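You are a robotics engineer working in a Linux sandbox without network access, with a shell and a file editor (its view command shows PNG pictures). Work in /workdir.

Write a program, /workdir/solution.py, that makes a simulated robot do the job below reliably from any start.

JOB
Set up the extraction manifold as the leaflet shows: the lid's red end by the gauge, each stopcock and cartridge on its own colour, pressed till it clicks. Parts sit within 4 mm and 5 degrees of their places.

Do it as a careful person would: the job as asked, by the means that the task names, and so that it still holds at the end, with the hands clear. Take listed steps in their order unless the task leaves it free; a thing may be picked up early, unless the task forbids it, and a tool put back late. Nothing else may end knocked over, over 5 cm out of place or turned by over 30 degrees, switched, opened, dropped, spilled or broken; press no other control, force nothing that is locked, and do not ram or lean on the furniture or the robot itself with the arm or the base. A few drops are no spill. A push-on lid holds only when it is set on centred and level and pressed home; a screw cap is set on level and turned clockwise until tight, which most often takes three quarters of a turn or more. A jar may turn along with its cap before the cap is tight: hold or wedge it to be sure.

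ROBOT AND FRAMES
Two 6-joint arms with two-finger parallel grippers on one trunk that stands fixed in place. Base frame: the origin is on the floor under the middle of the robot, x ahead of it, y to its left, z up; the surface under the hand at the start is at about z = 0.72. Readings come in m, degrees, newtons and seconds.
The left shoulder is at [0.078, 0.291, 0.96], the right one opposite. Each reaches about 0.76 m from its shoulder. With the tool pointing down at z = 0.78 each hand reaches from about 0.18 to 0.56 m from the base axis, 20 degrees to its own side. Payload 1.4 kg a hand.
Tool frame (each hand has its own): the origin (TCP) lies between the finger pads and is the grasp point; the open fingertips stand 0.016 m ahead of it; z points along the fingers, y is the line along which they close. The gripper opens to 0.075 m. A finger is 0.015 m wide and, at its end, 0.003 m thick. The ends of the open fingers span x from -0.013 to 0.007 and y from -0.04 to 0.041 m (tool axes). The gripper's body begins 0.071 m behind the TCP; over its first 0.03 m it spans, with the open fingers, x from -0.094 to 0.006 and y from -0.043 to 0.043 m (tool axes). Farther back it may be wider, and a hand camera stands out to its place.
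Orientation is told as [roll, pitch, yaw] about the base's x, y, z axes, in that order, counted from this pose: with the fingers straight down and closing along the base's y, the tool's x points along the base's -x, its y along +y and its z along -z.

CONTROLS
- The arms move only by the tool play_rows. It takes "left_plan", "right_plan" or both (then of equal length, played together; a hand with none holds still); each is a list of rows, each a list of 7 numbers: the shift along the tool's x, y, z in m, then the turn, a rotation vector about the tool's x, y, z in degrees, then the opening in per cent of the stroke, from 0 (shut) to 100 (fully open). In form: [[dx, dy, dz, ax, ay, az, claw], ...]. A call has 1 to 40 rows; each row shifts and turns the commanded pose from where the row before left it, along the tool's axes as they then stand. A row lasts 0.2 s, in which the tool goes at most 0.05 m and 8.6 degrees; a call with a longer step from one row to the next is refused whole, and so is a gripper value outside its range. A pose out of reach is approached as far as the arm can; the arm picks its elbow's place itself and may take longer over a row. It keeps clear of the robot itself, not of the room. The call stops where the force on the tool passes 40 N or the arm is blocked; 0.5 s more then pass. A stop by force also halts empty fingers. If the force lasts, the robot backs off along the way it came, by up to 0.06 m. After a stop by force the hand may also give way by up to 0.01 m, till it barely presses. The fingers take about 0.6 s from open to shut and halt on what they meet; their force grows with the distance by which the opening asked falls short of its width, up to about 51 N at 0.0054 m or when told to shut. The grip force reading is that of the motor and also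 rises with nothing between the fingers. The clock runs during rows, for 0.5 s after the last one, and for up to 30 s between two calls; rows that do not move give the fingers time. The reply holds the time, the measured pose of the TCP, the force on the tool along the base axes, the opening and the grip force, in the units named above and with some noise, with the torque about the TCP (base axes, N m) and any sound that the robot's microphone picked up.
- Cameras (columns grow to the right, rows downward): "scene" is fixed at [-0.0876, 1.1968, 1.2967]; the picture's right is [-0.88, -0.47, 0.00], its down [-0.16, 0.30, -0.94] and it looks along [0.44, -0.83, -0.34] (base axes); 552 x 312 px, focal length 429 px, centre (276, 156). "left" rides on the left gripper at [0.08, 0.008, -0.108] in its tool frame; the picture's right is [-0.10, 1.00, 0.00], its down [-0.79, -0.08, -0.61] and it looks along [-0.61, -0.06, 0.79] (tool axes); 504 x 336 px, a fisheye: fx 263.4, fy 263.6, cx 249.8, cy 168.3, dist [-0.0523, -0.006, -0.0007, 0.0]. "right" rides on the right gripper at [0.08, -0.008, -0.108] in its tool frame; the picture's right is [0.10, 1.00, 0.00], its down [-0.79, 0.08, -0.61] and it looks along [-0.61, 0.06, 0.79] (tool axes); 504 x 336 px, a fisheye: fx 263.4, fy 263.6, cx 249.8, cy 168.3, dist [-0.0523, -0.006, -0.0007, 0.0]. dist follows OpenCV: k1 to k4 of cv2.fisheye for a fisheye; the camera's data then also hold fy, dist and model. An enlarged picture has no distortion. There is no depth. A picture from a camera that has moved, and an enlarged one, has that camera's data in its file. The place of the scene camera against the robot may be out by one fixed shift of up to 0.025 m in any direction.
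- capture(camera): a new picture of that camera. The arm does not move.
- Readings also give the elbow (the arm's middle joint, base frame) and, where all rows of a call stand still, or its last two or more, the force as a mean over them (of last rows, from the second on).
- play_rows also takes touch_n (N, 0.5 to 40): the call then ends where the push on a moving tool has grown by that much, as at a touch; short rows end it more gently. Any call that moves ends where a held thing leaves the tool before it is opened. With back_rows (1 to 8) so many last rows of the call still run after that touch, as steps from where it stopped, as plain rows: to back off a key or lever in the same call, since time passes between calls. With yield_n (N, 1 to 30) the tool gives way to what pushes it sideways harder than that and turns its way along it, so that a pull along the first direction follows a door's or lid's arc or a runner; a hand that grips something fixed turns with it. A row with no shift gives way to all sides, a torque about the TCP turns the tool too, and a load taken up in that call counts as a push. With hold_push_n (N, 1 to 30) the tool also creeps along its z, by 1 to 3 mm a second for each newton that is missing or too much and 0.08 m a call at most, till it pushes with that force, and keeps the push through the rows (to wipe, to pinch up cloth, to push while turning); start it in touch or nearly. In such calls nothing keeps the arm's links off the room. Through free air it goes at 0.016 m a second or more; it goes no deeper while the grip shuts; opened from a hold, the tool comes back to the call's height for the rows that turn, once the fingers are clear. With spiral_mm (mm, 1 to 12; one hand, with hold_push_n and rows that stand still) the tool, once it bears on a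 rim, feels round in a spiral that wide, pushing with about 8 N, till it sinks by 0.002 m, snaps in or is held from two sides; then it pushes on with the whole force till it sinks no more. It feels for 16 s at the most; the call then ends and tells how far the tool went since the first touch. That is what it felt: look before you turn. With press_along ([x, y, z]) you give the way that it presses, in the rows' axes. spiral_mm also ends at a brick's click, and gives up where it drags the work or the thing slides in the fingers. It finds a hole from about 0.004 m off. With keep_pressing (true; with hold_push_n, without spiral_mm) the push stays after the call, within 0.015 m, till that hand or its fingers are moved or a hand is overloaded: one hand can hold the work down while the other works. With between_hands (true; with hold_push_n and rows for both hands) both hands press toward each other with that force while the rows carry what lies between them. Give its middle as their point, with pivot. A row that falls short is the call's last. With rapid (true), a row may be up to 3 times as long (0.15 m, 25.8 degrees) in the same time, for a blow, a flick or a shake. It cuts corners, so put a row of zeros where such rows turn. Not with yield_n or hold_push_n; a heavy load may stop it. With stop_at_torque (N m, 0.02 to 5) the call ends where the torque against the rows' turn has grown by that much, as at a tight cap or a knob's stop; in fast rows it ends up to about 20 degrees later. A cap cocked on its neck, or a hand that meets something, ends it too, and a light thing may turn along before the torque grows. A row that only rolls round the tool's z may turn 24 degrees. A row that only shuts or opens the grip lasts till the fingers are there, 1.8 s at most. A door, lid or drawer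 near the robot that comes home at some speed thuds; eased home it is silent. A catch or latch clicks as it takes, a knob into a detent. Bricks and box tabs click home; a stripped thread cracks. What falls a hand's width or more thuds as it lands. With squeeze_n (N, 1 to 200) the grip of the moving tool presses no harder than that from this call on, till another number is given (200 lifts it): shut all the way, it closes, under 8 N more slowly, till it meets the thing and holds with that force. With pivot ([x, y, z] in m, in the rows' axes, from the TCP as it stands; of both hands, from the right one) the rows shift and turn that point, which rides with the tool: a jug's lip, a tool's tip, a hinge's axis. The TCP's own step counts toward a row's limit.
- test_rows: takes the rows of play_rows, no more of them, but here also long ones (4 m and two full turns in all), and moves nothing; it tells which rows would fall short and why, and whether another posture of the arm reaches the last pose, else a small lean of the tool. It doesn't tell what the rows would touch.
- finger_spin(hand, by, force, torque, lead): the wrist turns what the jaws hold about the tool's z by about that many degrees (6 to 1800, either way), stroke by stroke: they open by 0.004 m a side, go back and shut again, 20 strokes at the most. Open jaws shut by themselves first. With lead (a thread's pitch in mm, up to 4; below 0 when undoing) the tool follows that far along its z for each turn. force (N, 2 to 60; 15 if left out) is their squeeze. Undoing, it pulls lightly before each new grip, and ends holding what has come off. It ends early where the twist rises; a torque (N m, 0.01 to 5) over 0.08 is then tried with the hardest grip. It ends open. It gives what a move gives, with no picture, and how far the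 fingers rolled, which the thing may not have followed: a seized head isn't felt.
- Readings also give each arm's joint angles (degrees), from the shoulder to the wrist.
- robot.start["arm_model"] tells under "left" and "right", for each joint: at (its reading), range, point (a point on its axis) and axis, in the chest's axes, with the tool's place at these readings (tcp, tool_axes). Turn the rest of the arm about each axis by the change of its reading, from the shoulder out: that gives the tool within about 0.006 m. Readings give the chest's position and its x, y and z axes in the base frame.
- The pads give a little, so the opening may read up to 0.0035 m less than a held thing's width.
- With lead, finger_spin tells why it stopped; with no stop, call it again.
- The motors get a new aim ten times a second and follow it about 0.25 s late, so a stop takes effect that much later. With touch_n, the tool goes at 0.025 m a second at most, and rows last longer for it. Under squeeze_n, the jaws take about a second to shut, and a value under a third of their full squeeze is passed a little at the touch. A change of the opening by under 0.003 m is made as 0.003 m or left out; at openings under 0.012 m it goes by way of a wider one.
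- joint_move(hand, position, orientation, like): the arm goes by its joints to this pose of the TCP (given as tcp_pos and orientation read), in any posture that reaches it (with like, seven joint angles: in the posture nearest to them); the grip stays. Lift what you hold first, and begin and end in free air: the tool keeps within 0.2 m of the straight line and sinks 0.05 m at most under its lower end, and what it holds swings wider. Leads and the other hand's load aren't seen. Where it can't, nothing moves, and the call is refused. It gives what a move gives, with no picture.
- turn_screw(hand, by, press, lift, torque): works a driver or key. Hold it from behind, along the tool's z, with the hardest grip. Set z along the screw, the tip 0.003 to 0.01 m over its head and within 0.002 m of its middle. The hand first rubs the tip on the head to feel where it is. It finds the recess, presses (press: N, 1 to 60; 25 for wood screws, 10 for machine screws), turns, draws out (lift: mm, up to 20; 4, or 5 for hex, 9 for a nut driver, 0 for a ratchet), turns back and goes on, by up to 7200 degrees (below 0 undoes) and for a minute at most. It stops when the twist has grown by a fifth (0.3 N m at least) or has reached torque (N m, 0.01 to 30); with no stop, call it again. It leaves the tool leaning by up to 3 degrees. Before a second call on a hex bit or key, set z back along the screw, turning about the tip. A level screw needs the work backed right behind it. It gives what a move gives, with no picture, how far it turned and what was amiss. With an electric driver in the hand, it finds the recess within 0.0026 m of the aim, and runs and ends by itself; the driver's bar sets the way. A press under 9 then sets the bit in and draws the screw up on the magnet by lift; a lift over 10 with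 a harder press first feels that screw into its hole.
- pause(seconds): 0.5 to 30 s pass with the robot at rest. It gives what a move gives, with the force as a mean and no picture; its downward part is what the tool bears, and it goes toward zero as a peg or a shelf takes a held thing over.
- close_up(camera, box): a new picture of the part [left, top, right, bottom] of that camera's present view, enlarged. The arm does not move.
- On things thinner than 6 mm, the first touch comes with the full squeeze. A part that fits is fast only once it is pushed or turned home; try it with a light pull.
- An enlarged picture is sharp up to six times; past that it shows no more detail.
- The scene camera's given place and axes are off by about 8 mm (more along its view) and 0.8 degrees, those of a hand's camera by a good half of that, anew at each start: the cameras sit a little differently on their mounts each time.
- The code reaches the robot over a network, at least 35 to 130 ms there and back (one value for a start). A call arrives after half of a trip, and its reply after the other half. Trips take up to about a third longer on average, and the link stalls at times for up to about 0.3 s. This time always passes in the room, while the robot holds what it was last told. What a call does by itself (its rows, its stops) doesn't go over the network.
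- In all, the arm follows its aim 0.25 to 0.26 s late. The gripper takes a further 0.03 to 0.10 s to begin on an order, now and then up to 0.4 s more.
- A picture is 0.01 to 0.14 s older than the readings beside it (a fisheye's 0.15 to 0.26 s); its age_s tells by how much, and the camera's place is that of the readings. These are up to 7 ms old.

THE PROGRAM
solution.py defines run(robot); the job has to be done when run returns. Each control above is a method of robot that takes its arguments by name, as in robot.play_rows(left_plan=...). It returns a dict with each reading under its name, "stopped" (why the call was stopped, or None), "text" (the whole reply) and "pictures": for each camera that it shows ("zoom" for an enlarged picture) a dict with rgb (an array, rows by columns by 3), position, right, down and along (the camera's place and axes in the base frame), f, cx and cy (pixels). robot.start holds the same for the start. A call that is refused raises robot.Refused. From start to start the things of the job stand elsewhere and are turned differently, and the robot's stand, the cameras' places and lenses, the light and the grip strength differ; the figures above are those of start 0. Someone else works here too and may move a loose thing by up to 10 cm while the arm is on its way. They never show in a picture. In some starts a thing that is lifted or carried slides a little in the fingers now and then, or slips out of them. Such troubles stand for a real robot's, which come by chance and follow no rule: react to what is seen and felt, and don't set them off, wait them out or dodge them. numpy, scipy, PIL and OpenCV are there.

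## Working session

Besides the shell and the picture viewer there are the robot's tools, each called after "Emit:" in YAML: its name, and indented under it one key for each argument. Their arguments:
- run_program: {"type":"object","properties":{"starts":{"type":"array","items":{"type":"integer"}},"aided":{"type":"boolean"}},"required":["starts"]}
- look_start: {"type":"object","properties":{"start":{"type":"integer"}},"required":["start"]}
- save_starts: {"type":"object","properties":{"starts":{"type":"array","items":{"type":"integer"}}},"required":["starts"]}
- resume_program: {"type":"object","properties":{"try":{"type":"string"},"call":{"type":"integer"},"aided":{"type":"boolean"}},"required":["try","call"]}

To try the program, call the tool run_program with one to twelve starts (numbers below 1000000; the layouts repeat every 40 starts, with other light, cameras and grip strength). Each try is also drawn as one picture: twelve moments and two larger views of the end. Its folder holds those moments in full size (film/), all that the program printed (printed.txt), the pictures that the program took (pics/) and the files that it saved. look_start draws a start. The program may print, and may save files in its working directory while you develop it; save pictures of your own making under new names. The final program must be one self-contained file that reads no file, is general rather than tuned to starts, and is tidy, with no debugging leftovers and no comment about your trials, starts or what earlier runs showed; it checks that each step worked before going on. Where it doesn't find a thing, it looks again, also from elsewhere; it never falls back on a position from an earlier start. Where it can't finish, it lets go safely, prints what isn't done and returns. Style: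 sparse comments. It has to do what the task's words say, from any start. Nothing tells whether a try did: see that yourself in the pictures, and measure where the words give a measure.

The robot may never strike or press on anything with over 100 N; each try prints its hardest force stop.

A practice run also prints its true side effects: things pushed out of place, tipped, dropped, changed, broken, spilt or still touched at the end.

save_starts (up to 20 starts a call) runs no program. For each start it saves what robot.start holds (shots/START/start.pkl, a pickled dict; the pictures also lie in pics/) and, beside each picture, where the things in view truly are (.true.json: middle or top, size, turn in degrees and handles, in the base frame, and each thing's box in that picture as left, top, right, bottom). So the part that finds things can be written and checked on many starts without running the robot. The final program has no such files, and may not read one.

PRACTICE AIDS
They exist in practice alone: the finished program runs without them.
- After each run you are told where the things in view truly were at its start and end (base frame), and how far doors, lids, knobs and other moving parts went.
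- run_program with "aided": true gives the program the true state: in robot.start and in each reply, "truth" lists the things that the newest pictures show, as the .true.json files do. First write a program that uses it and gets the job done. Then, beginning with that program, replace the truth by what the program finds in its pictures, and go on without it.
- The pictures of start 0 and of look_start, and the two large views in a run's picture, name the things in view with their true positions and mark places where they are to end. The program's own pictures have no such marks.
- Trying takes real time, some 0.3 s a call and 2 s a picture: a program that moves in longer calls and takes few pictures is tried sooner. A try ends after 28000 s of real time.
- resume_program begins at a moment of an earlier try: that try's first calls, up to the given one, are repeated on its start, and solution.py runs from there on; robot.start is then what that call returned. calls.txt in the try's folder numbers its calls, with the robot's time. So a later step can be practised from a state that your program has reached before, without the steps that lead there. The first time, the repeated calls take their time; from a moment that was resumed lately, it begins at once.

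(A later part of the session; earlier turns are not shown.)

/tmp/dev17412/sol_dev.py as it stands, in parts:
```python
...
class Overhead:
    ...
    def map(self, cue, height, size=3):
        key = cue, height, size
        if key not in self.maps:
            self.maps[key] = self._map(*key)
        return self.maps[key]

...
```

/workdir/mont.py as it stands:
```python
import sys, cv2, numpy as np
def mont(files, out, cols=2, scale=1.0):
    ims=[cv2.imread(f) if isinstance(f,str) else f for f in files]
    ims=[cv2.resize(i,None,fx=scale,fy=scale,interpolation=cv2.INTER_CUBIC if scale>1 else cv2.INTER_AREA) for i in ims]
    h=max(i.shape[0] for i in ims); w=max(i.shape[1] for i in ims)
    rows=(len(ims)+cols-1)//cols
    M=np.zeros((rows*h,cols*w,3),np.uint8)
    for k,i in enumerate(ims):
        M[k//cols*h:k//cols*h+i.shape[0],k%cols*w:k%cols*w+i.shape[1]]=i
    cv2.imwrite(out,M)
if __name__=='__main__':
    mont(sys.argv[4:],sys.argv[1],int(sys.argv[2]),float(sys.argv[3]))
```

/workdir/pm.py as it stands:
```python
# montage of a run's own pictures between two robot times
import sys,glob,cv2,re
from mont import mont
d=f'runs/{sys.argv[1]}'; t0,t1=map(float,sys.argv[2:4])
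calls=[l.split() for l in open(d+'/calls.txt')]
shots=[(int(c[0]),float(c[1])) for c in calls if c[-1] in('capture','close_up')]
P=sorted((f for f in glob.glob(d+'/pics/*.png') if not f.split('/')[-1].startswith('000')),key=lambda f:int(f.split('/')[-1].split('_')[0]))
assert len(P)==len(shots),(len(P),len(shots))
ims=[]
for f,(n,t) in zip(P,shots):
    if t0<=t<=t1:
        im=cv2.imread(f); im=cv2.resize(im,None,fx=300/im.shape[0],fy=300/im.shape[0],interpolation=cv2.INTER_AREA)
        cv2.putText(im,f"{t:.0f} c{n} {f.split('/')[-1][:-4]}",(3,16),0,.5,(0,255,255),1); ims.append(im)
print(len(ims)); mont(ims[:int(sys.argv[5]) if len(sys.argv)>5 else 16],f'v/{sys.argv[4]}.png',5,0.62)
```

View /workdir/v/a.png

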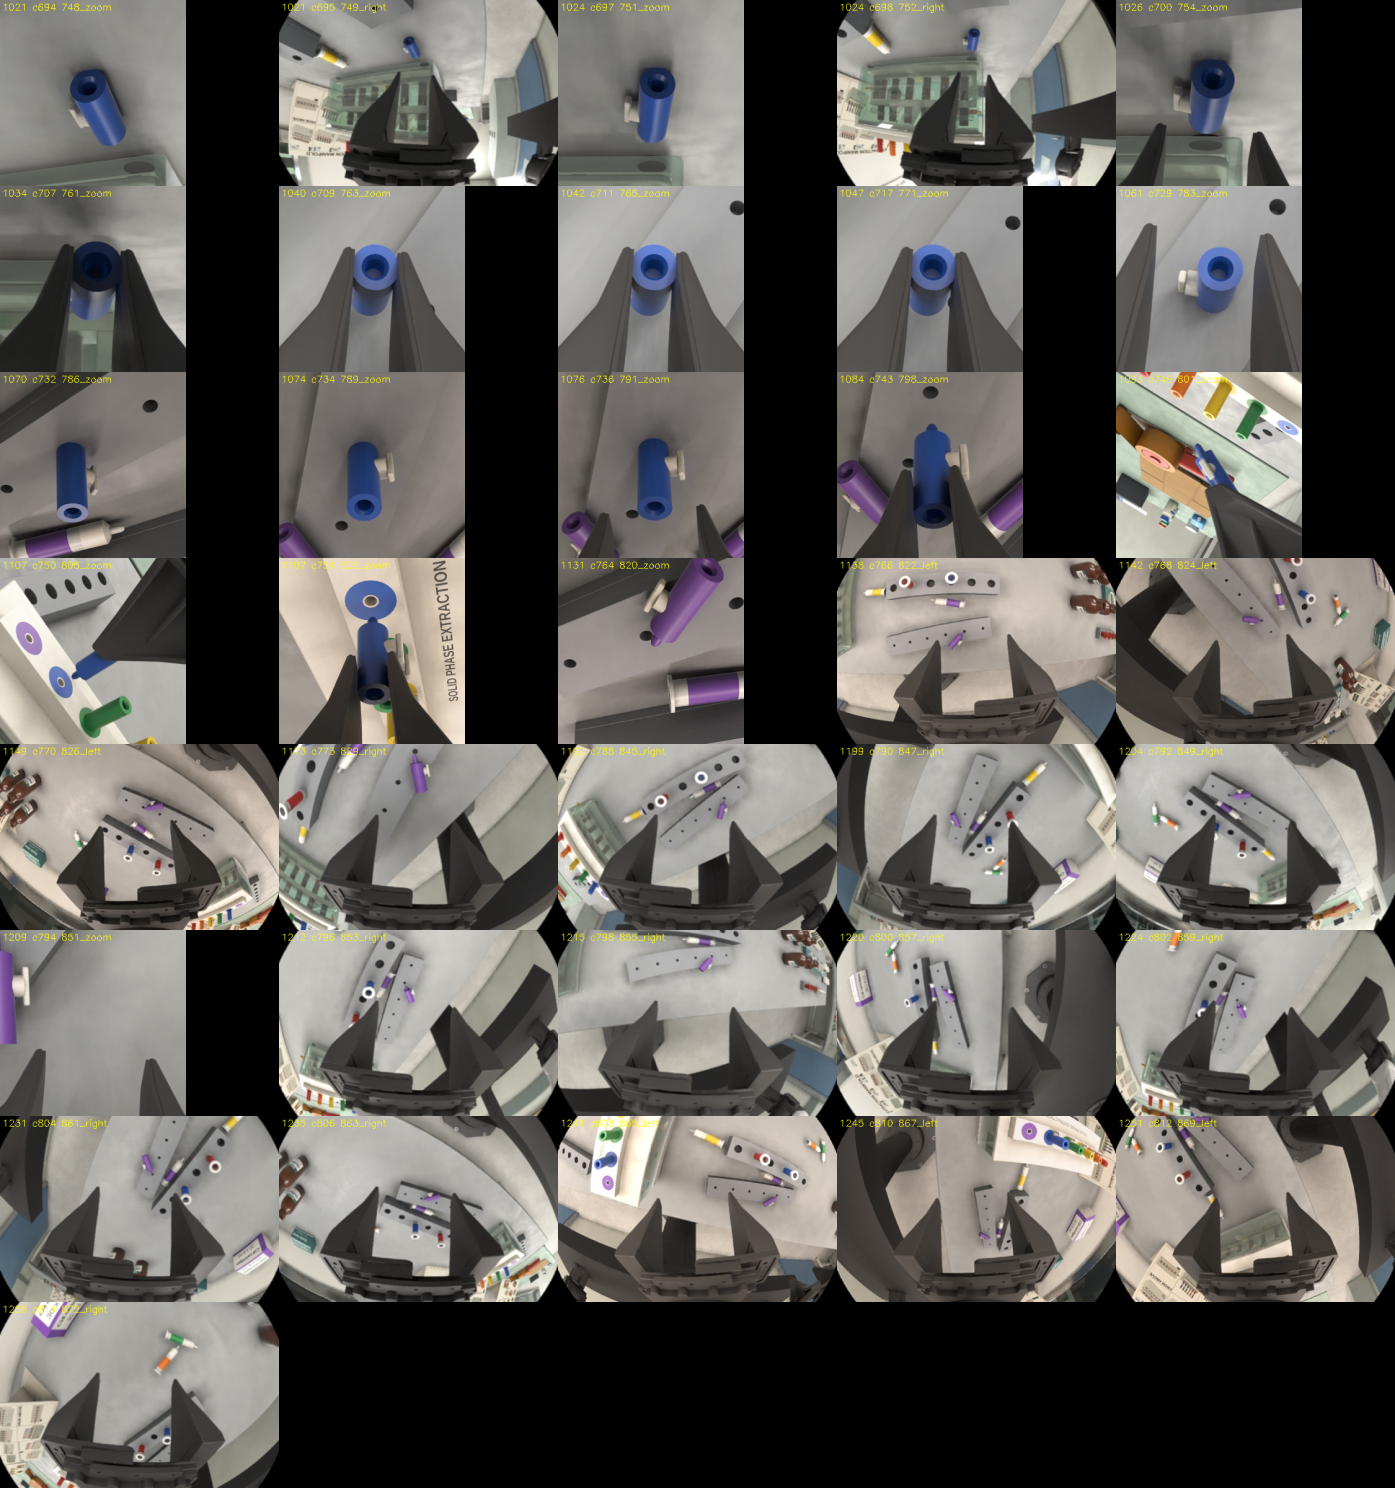

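```bash
cd /workdir; sed -i 's/,5,0.62)/,6,0.55)/' pm.py; python3 pm.py 035_start142 1180 1450 a 42
```

```text
54
```

View /workdir/v/a.png

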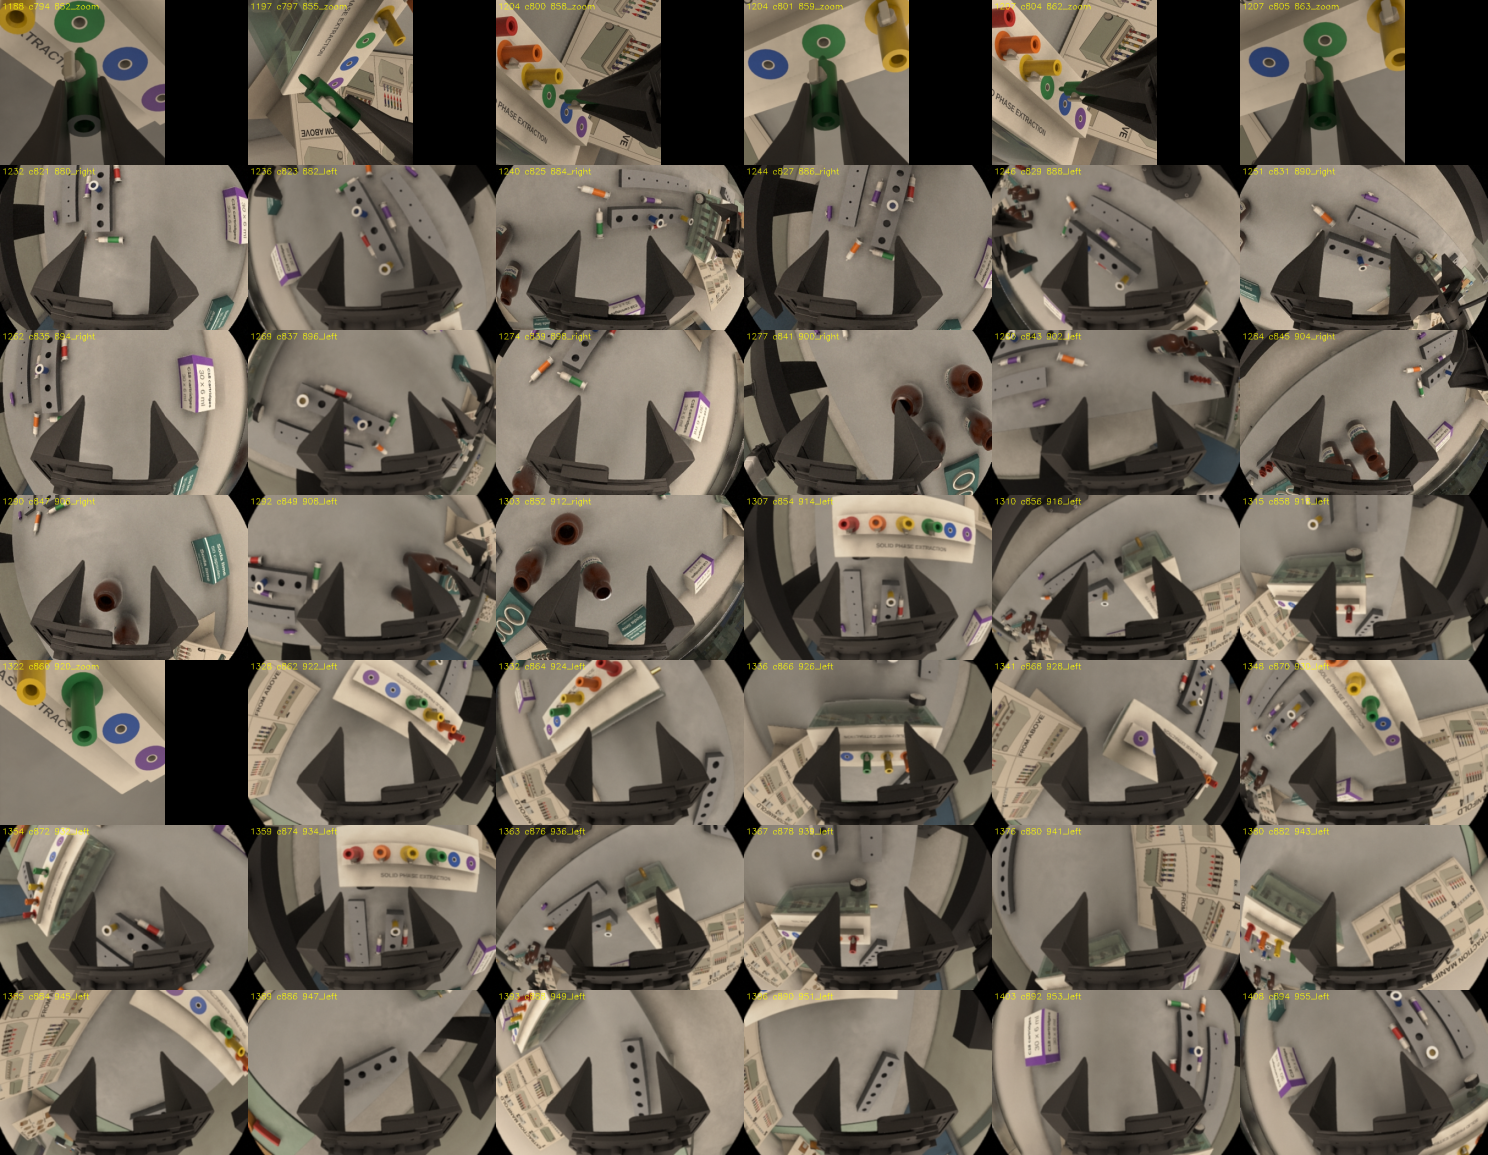

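```bash
cd /workdir; cat > pf.py <<'E'
import sys,glob,cv2
from mont import mont
d=f'runs/{sys.argv[1]}'; t0,t1=map(float,sys.argv[2:4])
calls=[l.split() for l in open(d+'/calls.txt')]
shots=[(int(c[0]),float(c[1])) for c in calls if c[-1] in('capture','close_up')]
P=sorted((f for f in glob.glob(d+'/pics/*.png') if not f.split('/')[-1].startswith('000')),key=lambda f:int(f.split('/')[-1].split('_')[0]))
ims=[]
for f,(n,t) in zip(P,shots):
    if t0<=t<=t1 and 'zoom' not in f:
        im=cv2.imread(f); cv2.putText(im,f"{t:.0f} {f.split('/')[-1][:-4]}",(3,20),0,.7,(0,255,255),2); ims.append(im)
print(len(ims)); mont(ims[:20],f'v/{sys.argv[4]}.png',int(sys.argv[5]),float(sys.argv[6]))
E
python3 pf.py 035_start142 0 45 a 5 0.62;  python3 pf.py 035_start142 330 1200 b 5 0.62
```

```text
20
47
```

View /workdir/v/a.png

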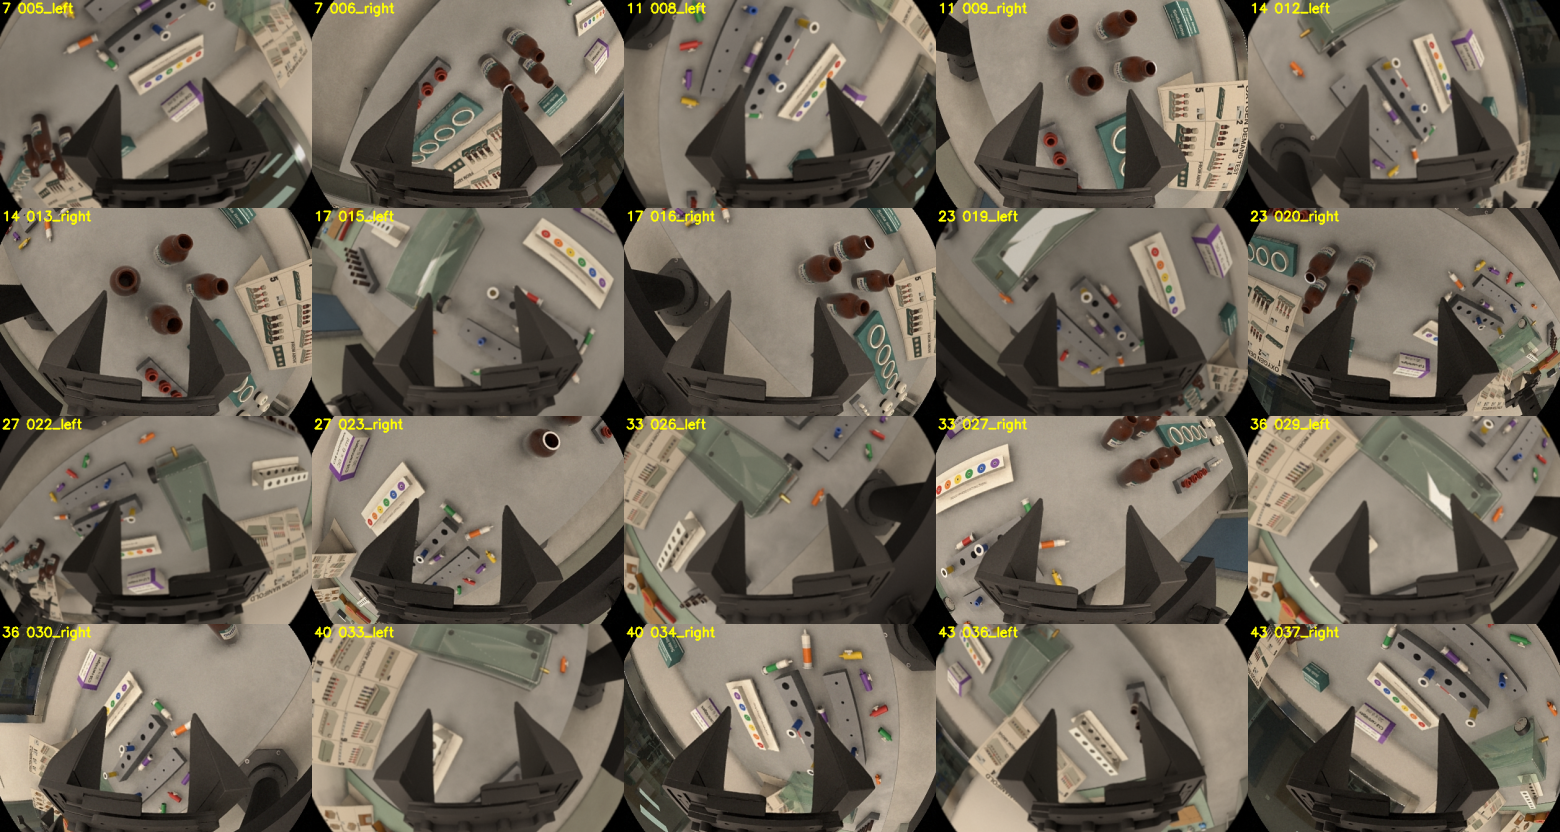

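View /workdir/v/b.png

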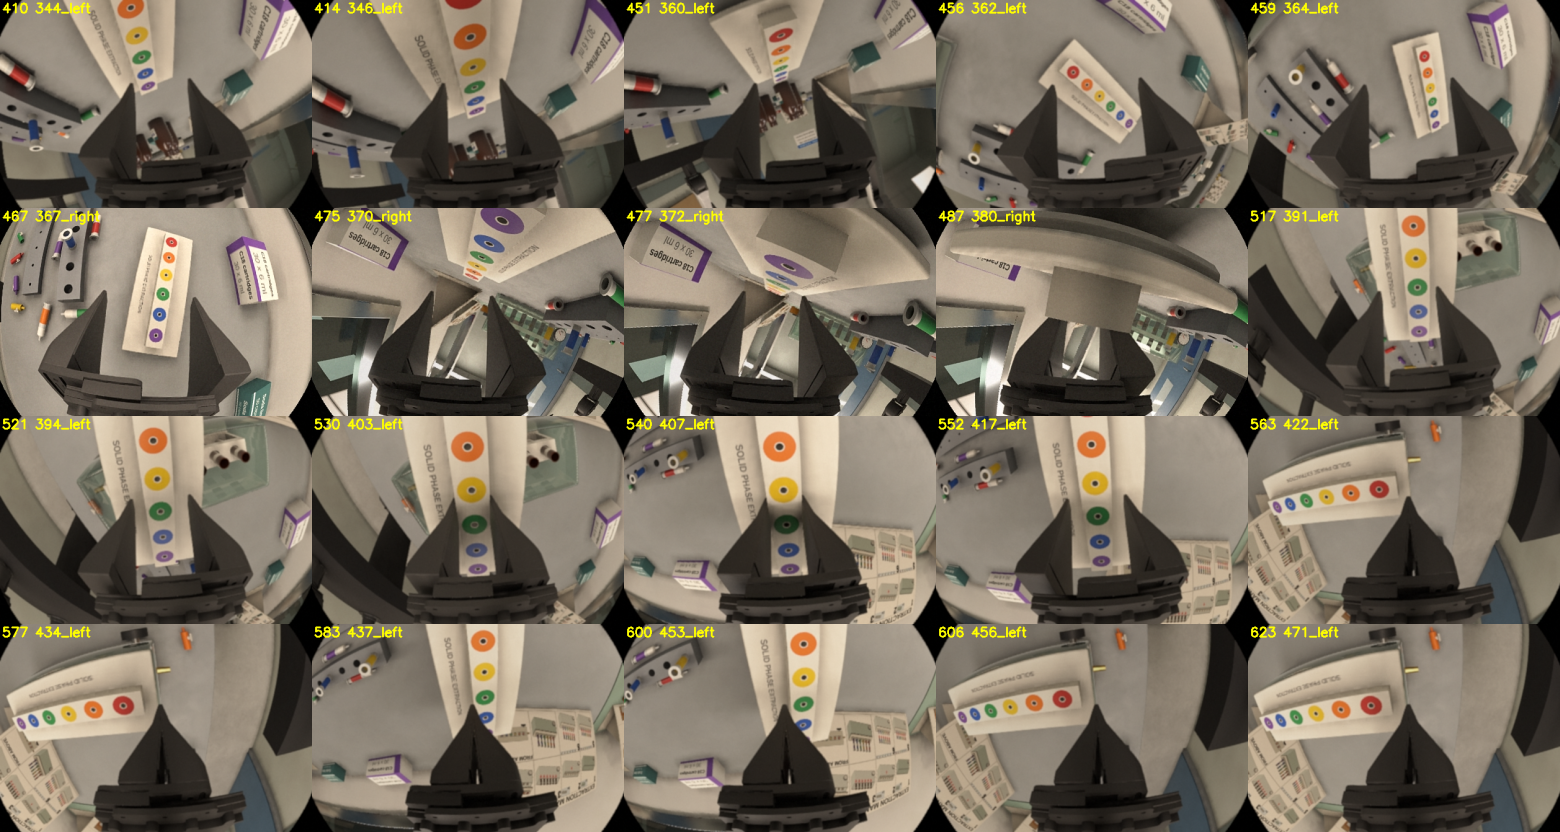

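Emit:
save_starts:
  starts: [142,84,349]

```text
shots/142: start.pkl, pics/000_scene.true.json, pics/000_right.true.json, pics/000_left.true.json
shots/84: start.pkl, pics/000_scene.true.json, pics/000_right.true.json, pics/000_left.true.json
shots/349: start.pkl, pics/000_scene.true.json, pics/000_right.true.json, pics/000_left.true.json
```

```bash
cd /workdir; python3 pf.py 035_start142 690 1200 b 5 0.62; sed -n '/^class View/,/^    def project/p' src/30_view.py | head -60; sed -n 1,106p src/50_find.py
```

```text
23
class View:
    """A hand camera's picture with the place it was taken from."""

    def __init__(self, picture, arm, other_arm=(np.zeros((0, 3)), np.zeros(0))):
        self.rgb, self.lens, self.arm, self.other_arm = picture["rgb"], Lens(picture), arm, other_arm
        self.motor, self.way, self.gap = arm.motor, arm.way, arm.gap
        self.place()

    def place(self, nudge=0.0):
        self.q = self.motor + self.arm.wind(self.motor, self.way) + nudge
        self.pose = self.arm.fk(self.q) @ self.arm.mount

    @property
    def eye(self):
        return self.pose[:3, 3]

    def moved(self, change):
        view = copy(self)
        view.pose, view.mask, view.balanced = change @ self.pose, self.mask, self.balanced
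        return view

    @cached_property
    def mask(self):
        return hand_mask(self.lens, self.arm.mount, self.gap)

    @cached_property
    def balanced(self):
        """The picture with the bench at about 1 in each channel."""
        rgb = self.rgb.astype(np.float32) / self.arm.cast
        thin = rgb[::4, ::4][self.mask[::4, ::4] > 0]
        plain = thin[np.ptp(thin, axis=1) < 0.12 * thin.max(1)].mean(1)
        return rgb / np.float32(np.clip(np.median(np.r_[plain, 160]), 120, 200))

    def local(self, points):
        return (np.asarray(points) - self.eye) @ self.pose[:3, :3]

    def project(self, points):
# ---------------------------------------------------------------- finding things

BENCH = ((0.2, -0.66), (0.82, 0.76))
CELL = 0.003
LIGHT, SHADE, PIT, HULL, BRIGHT = range(20, 25)


def spots(cue, z, size, xs, ys=(0,), weight=1.0):
    return [((cue, z, size), x, y, weight / len(xs) / len(ys)) for x in xs for y in ys]


# What gives each big thing away from above: its body (cue, height, weight), and its spots.
SIGNS = {
    "lid": (LIGHT, 15, 1, [s for colour, x in enumerate(row(35)) for s in spots(colour, 32, 15, [x], weight=0.3)]),
    "carrier": (LIGHT, 4, 1, spots(PIT, 67, 14, row(35), weight=2)),
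    "vial rack": (SHADE, 30, 1, spots(PIT, 92, 14, row(40), weight=2)),
    "tank": (HULL, 0, 1, spots(PIT, 4, 13, (-104, 104), (-35, 35), 2)),
    "stopcock rack": (SHADE, 18, 1.5, spots(PIT, 18, 7, row(40), weight=4)),
    "cartridge rack": (SHADE, 25, 1, spots(PIT, 30, 13, row(40), weight=2) + spots(BRIGHT, 56, 8, row(40), weight=0.8)
                       + spots(BRIGHT, 56, 8, row(40)[1:] - 20, weight=-0.6)),
}


def slid(image, x, y):
    """The map as it is that far off, in millimetres."""
    move = np.array([[1, 0, -x / CELL / 1000], [0, 1, -y / CELL / 1000]])
    return cv2.warpAffine(image, move, image.shape[::-1], flags=cv2.INTER_NEAREST, borderMode=cv2.BORDER_REPLICATE)


class Overhead:
    """Maps of level planes, as the views show them on average."""

    def __init__(self, views, region, floor=TABLE):
        self.views, self.floor, self.planes, self.maps = views, floor, {}, {}
        self.xy = np.stack(np.meshgrid(*(a + CELL * np.arange((b - a) // (4 * CELL) * 4) for a, b in zip(*region))), -1)

    def plane(self, height):
        if height not in self.planes:
            coarse = cv2.resize(self.xy, None, fx=0.25, fy=0.25)
            P = np.dstack([coarse, np.full(coarse.shape[:2], self.floor + height / 1000)])
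            self.planes = dict([*self.planes.items()][-2:] + [(height, [])])
            for v in self.views:
                away = norm(P - v.eye)
                weight = np.clip(1.3 - away / 0.6, 0, 1) ** 2 * (v.eye[2] - P[..., 2] > 0.35 * away)
                fine = cv2.resize(np.dstack([v.project(P), weight]).astype(np.float32), None, fx=4, fy=4)
                where = v.sees(fine[..., :2]) & (fine[..., 2] > 0)
                if where.any():
                    self.planes[height].append((where, fine[where, 2], hsv_of(sample(v.balanced, fine[where, :2]))))
        return self.planes[height]

    def map(self, cue, height, size=3):
        key = cue, height, size
        if key not in self.maps:
            self.maps[key] = self._map(*key)
        return self.maps[key]

    def _map(self, cue, height, size):
        if cue == PIT:
            light = self.map(LIGHT, height)
            rim = np.min([slid(light, *size * heading(a)[:2]) for a in np.arange(0, 360, 30) * DEG], 0)
            return cv2.dilate(np.clip(rim - self.map(LIGHT, height, size // 2), 0, 0.4), np.ones((2 + size // 10,) * 2))
        if size > 3:
            return cv2.GaussianBlur(self.map(cue, height), (0, 0), size / 3000 / CELL)
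        if cue == HULL:
            return self.map(GLASS, 4) * self.map(GLASS, 110)
        if cue == BRIGHT:
            return np.max([self.map(colour, height) for colour in range(6)], 0)
        if cue == SHADE:
            return np.clip(-self.map(LIGHT, height), 0, 0.4)
        total, weights = np.zeros((2,) + self.xy.shape[:2], np.float32)
        for where, weight, hsv in self.plane(height):
            total[where] += weight * (np.minimum(hsv[:, 2] * (1 - hsv[:, 1] / 2), 1.5) - 1 if cue == LIGHT else likeness(cue, hsv))
            weights[where] += weight
        return total / (weights + 0.03)

    def peaks(self, score, least):
        tops = (score == cv2.dilate(score, np.ones((7, 7)))) & (score > least)
        return [(s, *xy) for s, xy in zip(score[tops], self.xy[tops])]

    def search(self, kind, count, others):
        """The likeliest places and turns of a big thing, clear of the others."""
        free, found = (self.xy[..., 0] > 0.255).astype(np.float32), []
        cue, height, weight, marks = SIGNS[kind]
        length, width = 1000 * EXTENT[kind][:2]
        body, along = self.map(cue, height, 10), row(length / 6)
        for other in others:
            local = abs((self.xy - other.pose[:2, 3]) @ other.pose[:2, :2])
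            free[(local < np.array(EXTENT[other.kind][:2]) / 2 + 0.008).all(-1)] = 0
        for yaw in np.arange(0, 360 if kind == "lid" else 180, 2) * DEG:
            R = turn(2, yaw)[:2, :2]

            def mean(image, xs, ys):
                return sum(slid(image, *R @ (x, y)) for x in xs for y in ys) / len(xs) / len(ys)

            sides = np.maximum(*(mean(body, along, [s * (width / 2 + 12)]) for s in (1, -1)))
            ends = mean(body, (-length / 2 - 12, length / 2 + 12), [0])
            score = weight * (mean(body, along, (12 - width / 2, width / 2 - 12)) - 0.7 * sides - 0.3 * ends)
            score += sum(share * mean(self.map(*key), [x], [y]) for key, x, y, share in marks)
            score *= mean(free, (-80, 0, 80), [0]) > 0.99
            found += [(*peak, yaw) for peak in self.peaks(score, max(0.6 * score.max(), 0.05))]
        kept = []
        for _, x, y, yaw in sorted(found, reverse=True):
            if len(kept) < count and all(math.hypot(x - a, y - b) > 0.02 or abs(wrap(2 * (yaw - c))) > 0.5 for a, b, c in kept):
                kept.append((x, y, yaw))
        return [flat(x, y, self.floor, yaw) for x, y, yaw in kept]
```

```bash
cd /workdir && ls src && wc -l src/* && ls runs | tail -20 && cat src/70_bench*
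```

```text
10_base.py
20_arm.py
30_view.py
35_shapes.py
36_models.py
40_fit.py
50_find.py
60_space.py
62_grips.py
64_routes.py
70_bench.py
72_eyes.py
75_hands.py
80_job.py
90_dev.py
   212 src/10_base.py
   304 src/20_arm.py
   220 src/30_view.py
   148 src/35_shapes.py
    50 src/36_models.py
   257 src/40_fit.py
   177 src/50_find.py
   181 src/60_space.py
   176 src/62_grips.py
   201 src/64_routes.py
   149 src/70_bench.py
   350 src/72_eyes.py
   395 src/75_hands.py
   201 src/80_job.py
   156 src/90_dev.py
  3177 total
034_start63
034_start64
034_start65
034_start66
034_start67
034_start70
034_start71
034_start82
035_start141
035_start142
035_start348
035_start349
035_start72
035_start80
035_start81
035_start83
035_start84
035_start87
035_start90
035_start91
# ---------------------------------------------------------------- what the robot knows of the bench

SURVEY = np.array([
    (57, 48, 48, 80, 122, 31), (50, 20, 100, 45, 115, -10), (57, -10, 141, 19, 134, -69), (45, 25, 96, 60, 130, -107),
    (23, 18, 92, 54, 99, -104), (5, 0, 100, 72, 88, -15), (-29, -25, 145, 39, 60, 106), (-28, 6, 116, 37, 61, 108),
    (-41, 19, 99, 55, 55, 70), (-50, 0, 105, 68, 70, 0)]) * DEG
PARKED = np.array([-50, -22, 112, 75, 90, 0]) * DEG
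PARTS = ("stopcock", "cartridge")


class Bench:
    def __init__(self, robot):
        self.robot = robot
        self.arms = [Arm(robot, side) for side in SIDES]
        self.arms[0].other, self.arms[1].other = self.arms[::-1]
        self.things, self.posts, self.shoved, self.marks, self.outline = [], [], [], np.zeros((0, 3)), None

    def the(self, kind, colour=UNKNOWN):
        return next((t for t in self.things if t.kind == kind and t.colour == colour), None)

    def others(self, *these):
        return [t for t in self.things if t not in these and not t.lost]

    def space(self, *without, arm=None):
        """All that is in the way but these things; given an arm, the other arm too."""
        other = arm_solids(arm.other, arm.other.q) if arm else []
        return Space([BODY] + [t.hull for t in self.others(*without)] + self.posts + other, self.outline)

    def hemming(self, thing, within):
        """The racks, and the tank, that a part on the bench lies this close to."""
        loose = thing.kind in LYING and not thing.host
        fixtures = [t for t in self.others(thing) if loose and t.kind in SIGNS and t.kind not in WEIGHT]
        return [t for t in fixtures if Space([t.hull]).clearance(thing.corners[None], np.zeros(8), 0.1)[0] < within]

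    def mate(self, part):
        """The part that this one lies nested with, nose in socket, if there is one."""
        def inside(a, b):
            return Space([b.hull]).clearance(a.at(0.002)[None, None], np.zeros(1))[0] < -0.002

        lying = [t for t in self.others(part) if not t.upright and not part.upright]
        return next((t for t in lying if inside(t, part) or inside(part, t)), None)

    def stack(self, thing):
        """The thing and all that rests on it."""
        return [thing] + [u for t in self.things if t.host is thing for u in self.stack(t)]

    def relocate(self, thing, place):
        change = place @ inv(thing.pose)
        for t in self.stack(thing):
            t.pose = change @ t.pose

    # -- pictures

    def view(self, picture, arm):
        other = arm.other
        centres, radii = arm_spheres(other, other.q[None], other.gap)
        return View(picture, arm, (centres[0], radii + 0.001))

    def picture(self, arm):
        return self.view(self.robot.capture(camera=arm.side)["pictures"][arm.side], arm)

    def zoom(self, arm, points, margin):
        """An enlarged picture of these points and a margin round them."""
        local = apply(inv(arm.tool @ arm.mount), points)
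        pixels = arm.lens.project(local)
        low, high = pixels.min(0), pixels.max(0)
        size = max((high - low).max() + 2 * margin * arm.lens.f[0] / norm(local).mean(), 84)
        if size > 260:
            return self.picture(arm)
        corner = np.clip((low + high - size) / 2, 0, arm.lens.size - size - 1)
        box = [int(v) for v in (*corner, *(corner + size))]
        return self.view(self.robot.close_up(camera=arm.side, box=box)["pictures"]["zoom"], arm)

    # -- the first look round

    def survey(self):
        views = [View(self.robot.start["pictures"][arm.side], arm) for arm in self.arms]
        for arm in self.arms:
            arm.anchor()
        for goals in zip(SURVEY, SURVEY[::-1]):
            before = [arm.motor for arm in self.arms]
            play({arm: arm.rows(arm.aims_for(arm.joint_path(q, arm.q, 1) + [q] * 3)) for arm, q in zip(self.arms, goals)})
            for arm, motor in zip(self.arms, before):
                arm.learn(motor)
                views.append(self.picture(arm))
        self.interpret(views)

    def interpret(self, views):
        marks = calibrate(self.arms, views)
        for arm in self.arms:
            arm.cast = bench_cast([v for v in views if v.arm is arm])
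        overhead = Overhead(views, BENCH)
        for kind in SIGNS:
            found = find_big(kind, overhead, self.things)
            if found and found.quality > 0.3:
                self.things.append(found.thing)
        for colour in range(6):
            fits = find_lying(PARTS, colour, overhead, self.things)
            for kind in PARTS:
                if self.the(kind + " rack"):
                    fits += find_standing(kind, colour, overhead, self.the(kind + " rack"), self.things)
                found = best([f for f in fits if f.thing.kind == kind and f.thing.centre[0] < 0.7])
                if found and found.quality > 0.35:
                    self.things.append(found.thing)
        if not self.things:
            raise Failed("nothing was found on the bench")
        self.level(views, marks)
        self.outline = cv2.convexHull(np.float32([t.corners[:, :2] for t in self.things]).reshape(-1, 2))[:, 0]
        self.count_vials()
        self.marks = marks[(marks > (0.24, -0.9, TABLE + 0.012)).all(1) & (marks < (0.95, 0.9, 1.05)).all(1)]
        self.fence()

    def count_vials(self):
        rack = self.the("vial rack")
        if rack and not rack.lost and not self.the("vial"):
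            self.things += [Thing("vial", rack.pose @ flat(x, 0, SEAT["vial"], 0), UNKNOWN, rack, SUNK["vial"]) for x in row(0.04)]

    def fence(self):
        """Landmarks that belong to none of the job's things are kept away from."""
        self.posts = []
        self.marks = self.marks[self.space().clearance(self.marks[:, None], np.zeros(1), 0.03) > 0.025]
        self.posts = posts_under(self.marks)

    def level(self, views, marks):
        """Turns the robot's frame so that what rests on the bench rests at its height."""
        feet = [t.at() for t in self.things if t.kind in SIGNS]
        for part in (t for t in self.things if t.axis[2] < 0.5):
            loose = spread_matrix((0.005, 0.01, 0.01), (0.3, 0.01, 0.6), frame_along(part.axis, EZ))
            part.pose = fit([part], loose, best_views(part, views, 8), self.others(part), 0.003).thing.pose
            feet += [part.at(LYING[part.kind][0]) - LYING[part.kind][1] * EZ] * 2
        middle = np.array([0.45, 0, TABLE])
        feet = np.array(feet).reshape(-1, 3) - middle
        X = np.c_[feet[:, :2], np.ones(len(feet))]
        by_x, by_y, height = np.linalg.solve(X.T @ X + np.diag([0.01, 0.01, 0.1]), X.T @ feet[:, 2])
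        change = shifted(turned(np.eye(4), (-by_y, by_x, 0), middle), -height * EZ)
        marks[:] = apply(change, marks)
        for arm in self.arms:
            arm.base = change @ arm.base
        for thing in self.things:
            thing.pose = rested(replace(thing, pose=change @ thing.pose))


def rested(thing):
    """The nearest pose in which the thing rests on the bench or stands in its rack."""
    if thing.kind in LYING and thing.axis[2] < 0.7:
        x, y, _ = thing.at(LYING[thing.kind][0])
        roll = yaw_of(frame_along(thing.axis, EZ).T @ thing.pose[:3, :3])
        return laid(thing.kind, thing.colour, x, y, math.atan2(thing.axis[1], thing.axis[0]), roll, TABLE).pose
    return flat(*thing.centre[:2], TABLE + SEAT.get(thing.kind, 0), yaw_of(thing.pose))
```

```bash
cd /workdir && cat src/50_find*
```

```text
# ---------------------------------------------------------------- finding things

BENCH = ((0.2, -0.66), (0.82, 0.76))
CELL = 0.003
LIGHT, SHADE, PIT, HULL, BRIGHT = range(20, 25)


def spots(cue, z, size, xs, ys=(0,), weight=1.0):
    return [((cue, z, size), x, y, weight / len(xs) / len(ys)) for x in xs for y in ys]


# What gives each big thing away from above: its body (cue, height, weight), and its spots.
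SIGNS = {
    "lid": (LIGHT, 15, 1, [s for colour, x in enumerate(row(35)) for s in spots(colour, 32, 15, [x], weight=0.3)]),
    "carrier": (LIGHT, 4, 1, spots(PIT, 67, 14, row(35), weight=2)),
    "vial rack": (SHADE, 30, 1, spots(PIT, 92, 14, row(40), weight=2)),
    "tank": (HULL, 0, 1, spots(PIT, 4, 13, (-104, 104), (-35, 35), 2)),
    "stopcock rack": (SHADE, 18, 1.5, spots(PIT, 18, 7, row(40), weight=4)),
    "cartridge rack": (SHADE, 25, 1, spots(PIT, 30, 13, row(40), weight=2) + spots(BRIGHT, 56, 8, row(40), weight=0.8)
                       + spots(BRIGHT, 56, 8, row(40)[1:] - 20, weight=-0.6)),
}


def slid(image, x, y):
    """The map as it is that far off, in millimetres."""
    move = np.array([[1, 0, -x / CELL / 1000], [0, 1, -y / CELL / 1000]])
    return cv2.warpAffine(image, move, image.shape[::-1], flags=cv2.INTER_NEAREST, borderMode=cv2.BORDER_REPLICATE)


class Overhead:
    """Maps of level planes, as the views show them on average."""

    def __init__(self, views, region, floor=TABLE):
        self.views, self.floor, self.planes, self.maps = views, floor, {}, {}
        self.xy = np.stack(np.meshgrid(*(a + CELL * np.arange((b - a) // (4 * CELL) * 4) for a, b in zip(*region))), -1)

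    def plane(self, height):
        if height not in self.planes:
            coarse = cv2.resize(self.xy, None, fx=0.25, fy=0.25)
            P = np.dstack([coarse, np.full(coarse.shape[:2], self.floor + height / 1000)])
            self.planes = dict([*self.planes.items()][-2:] + [(height, [])])
            for v in self.views:
                away = norm(P - v.eye)
                weight = np.clip(1.3 - away / 0.6, 0, 1) ** 2 * (v.eye[2] - P[..., 2] > 0.35 * away)
                fine = cv2.resize(np.dstack([v.project(P), weight]).astype(np.float32), None, fx=4, fy=4)
                where = v.sees(fine[..., :2]) & (fine[..., 2] > 0)
                if where.any():
                    self.planes[height].append((where, fine[where, 2], hsv_of(sample(v.balanced, fine[where, :2]))))
        return self.planes[height]

    def map(self, cue, height, size=3):
        key = cue, height, size
        if key not in self.maps:
            self.maps[key] = self._map(*key)
        return self.maps[key]

    def _map(self, cue, height, size):
        if cue == PIT:
            light = self.map(LIGHT, height)
            rim = np.min([slid(light, *size * heading(a)[:2]) for a in np.arange(0, 360, 30) * DEG], 0)
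            return cv2.dilate(np.clip(rim - self.map(LIGHT, height, size // 2), 0, 0.4), np.ones((2 + size // 10,) * 2))
        if size > 3:
            return cv2.GaussianBlur(self.map(cue, height), (0, 0), size / 3000 / CELL)
        if cue == HULL:
            return self.map(GLASS, 4) * self.map(GLASS, 110)
        if cue == BRIGHT:
            return np.max([self.map(colour, height) for colour in range(6)], 0)
        if cue == SHADE:
            return np.clip(-self.map(LIGHT, height), 0, 0.4)
        total, weights = np.zeros((2,) + self.xy.shape[:2], np.float32)
        for where, weight, hsv in self.plane(height):
            total[where] += weight * (np.minimum(hsv[:, 2] * (1 - hsv[:, 1] / 2), 1.5) - 1 if cue == LIGHT else likeness(cue, hsv))
            weights[where] += weight
        return total / (weights + 0.03)

    def peaks(self, score, least):
        tops = (score == cv2.dilate(score, np.ones((7, 7)))) & (score > least)
        return [(s, *xy) for s, xy in zip(score[tops], self.xy[tops])]

    def search(self, kind, count, others):
        """The likeliest places and turns of a big thing, clear of the others."""
        free, found = (self.xy[..., 0] > 0.255).astype(np.float32), []
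        cue, height, weight, marks = SIGNS[kind]
        length, width = 1000 * EXTENT[kind][:2]
        body, along = self.map(cue, height, 10), row(length / 6)
        for other in others:
            local = abs((self.xy - other.pose[:2, 3]) @ other.pose[:2, :2])
            free[(local < np.array(EXTENT[other.kind][:2]) / 2 + 0.008).all(-1)] = 0
        for yaw in np.arange(0, 360 if kind == "lid" else 180, 2) * DEG:
            R = turn(2, yaw)[:2, :2]

            def mean(image, xs, ys):
                return sum(slid(image, *R @ (x, y)) for x in xs for y in ys) / len(xs) / len(ys)

            sides = np.maximum(*(mean(body, along, [s * (width / 2 + 12)]) for s in (1, -1)))
            ends = mean(body, (-length / 2 - 12, length / 2 + 12), [0])
            score = weight * (mean(body, along, (12 - width / 2, width / 2 - 12)) - 0.7 * sides - 0.3 * ends)
            score += sum(share * mean(self.map(*key), [x], [y]) for key, x, y, share in marks)
            score *= mean(free, (-80, 0, 80), [0]) > 0.99
            found += [(*peak, yaw) for peak in self.peaks(score, max(0.6 * score.max(), 0.05))]
        kept = []
        for _, x, y, yaw in sorted(found, reverse=True):
            if len(kept) < count and all(math.hypot(x - a, y - b) > 0.02 or abs(wrap(2 * (yaw - c))) > 0.5 for a, b, c in kept):
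                kept.append((x, y, yaw))
        return [flat(x, y, self.floor, yaw) for x, y, yaw in kept]


def best_views(thing, views, count):
    """The views that show the thing largest and from above."""
    def worth(v):
        points = apply(thing.pose, np.array(list(product((-0.5, 0, 0.5), [0], (0, 1)))) * EXTENT[thing.kind])
        away = v.eye - thing.centre
        return v.sees(v.project(points)).mean() ** 2 * min(v.lens.f[0], 600) / norm(away) * max(unit(away)[2], 0) ** 0.5
    return [v for w, v in sorted(((worth(v), v) for v in views), key=lambda pair: pair[0])[-count:] if w > 50]


def leeway(guess):
    """How far a first guess may be off."""
    if guess.kind in SIGNS:
        return spread_matrix((0.02, 0.02, 0.003), (0.002, 0.002, 0.2))
    if guess.upright:
        return spread_matrix((0.003, 0.003, 0.001), (0.03, 0.03, 1))
    return spread_matrix((0.001, 0.01, 0.01), (0.3, 0.01, 0.6), frame_along(guess.axis, EZ))


def best_fit(guesses, views, others, reach, count=4):
    seen = [(guess, best_views(guess, views, count)) for guess in guesses]
    return best([fit([guess], leeway(guess), shown_in, others, reach) for guess, shown_in in seen if shown_in])


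def find_big(kind, overhead, others):
    found = None
    for count, place in enumerate(overhead.search(kind, 12, others)):
        if count < 4 or not found or found.quality < 0.45:
            found = best(filter(None, [found, best_fit([Thing(kind, place)], overhead.views, others, 0.008, 6)]))
    if found and kind == "tank":
        guesses = [Thing(kind, found.thing.pose @ flat(0, 0, 0, yaw)) for yaw in (0, math.pi)]
        ends = [best_fit([guess], overhead.views, others, 0.004, 8) for guess in guesses]
        found = max(filter(None, ends), key=lambda end: end.quality + 0.3 * gauge_quality(end), default=None)
    return found


def gauge_quality(found):
    """How well the tank's gauge and hose barb show where the fit has them."""
    outlines = [o for view in found.views for o in outlines_of([found.thing], view, [], 0.002)]
    scores = [score for o in outlines for score in o.scores()[(o.k > 0) & (o.k < 4)]]
    return sum(scores) / (len(scores) + 10)


def laid(kind, colour, x, y, yaw, roll, floor):
    """A part on its side, with the middle of its colour at x and y."""
    middle, height, slope = LYING[kind]
    R = turn(2, yaw) @ turn(1, math.pi / 2 - slope) @ turn(2, roll + math.pi)
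    return Thing(kind, pose(R, (x, y, floor + height) - R[:, 2] * middle), colour)


def find_lying(kinds, colour, overhead, others):
    """Fits of parts to the patches of this colour that no known thing accounts for."""
    patches = overhead.map(AMBER if colour == UNKNOWN else colour, 9)
    found = []
    for _, x, y in sorted(overhead.peaks(cv2.GaussianBlur(patches, (0, 0), 2), 0.3), reverse=True)[:4]:
        near = (norm(overhead.xy - (x, y)) < 0.024) * np.maximum(patches - 0.25, 0)
        points, weights = overhead.xy[near > 0], near[near > 0]
        x, y = np.average(points, 0, weights)
        long = np.linalg.eigh(np.cov(points.T, aweights=weights, ddof=0))[1][:, 1]
        guesses = [laid(kind, colour, x, y, math.atan2(long[1], long[0]) + flip, roll, overhead.floor) for kind in kinds
                   for flip in (0, math.pi) for roll in ((0.5, 2.6) if kind == "stopcock" else (0,))]
        found.append(best_fit(guesses, overhead.views, others, 0.005, 3))
    return [f for f in found if f]


def find_standing(kind, colour, overhead, rack, others):
    patches = overhead.map(colour, round(1000 * (SEAT[kind] + LYING[kind][0])) + 4, 6)
    shown = {x: patches.flat[norm(overhead.xy - rack.at(x=x)[:2]).argmin()] for x in row(0.04)}
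    guesses = [Thing(kind, rack.pose @ flat(x, 0, SEAT[kind], yaw), colour, rack, SUNK[kind]) for x in shown if shown[x] > 0.25
               for yaw in ((0, math.pi) if kind == "stopcock" else (0,))]
    return list(filter(None, [best_fit(guesses, overhead.views, others, 0.003)]))
```

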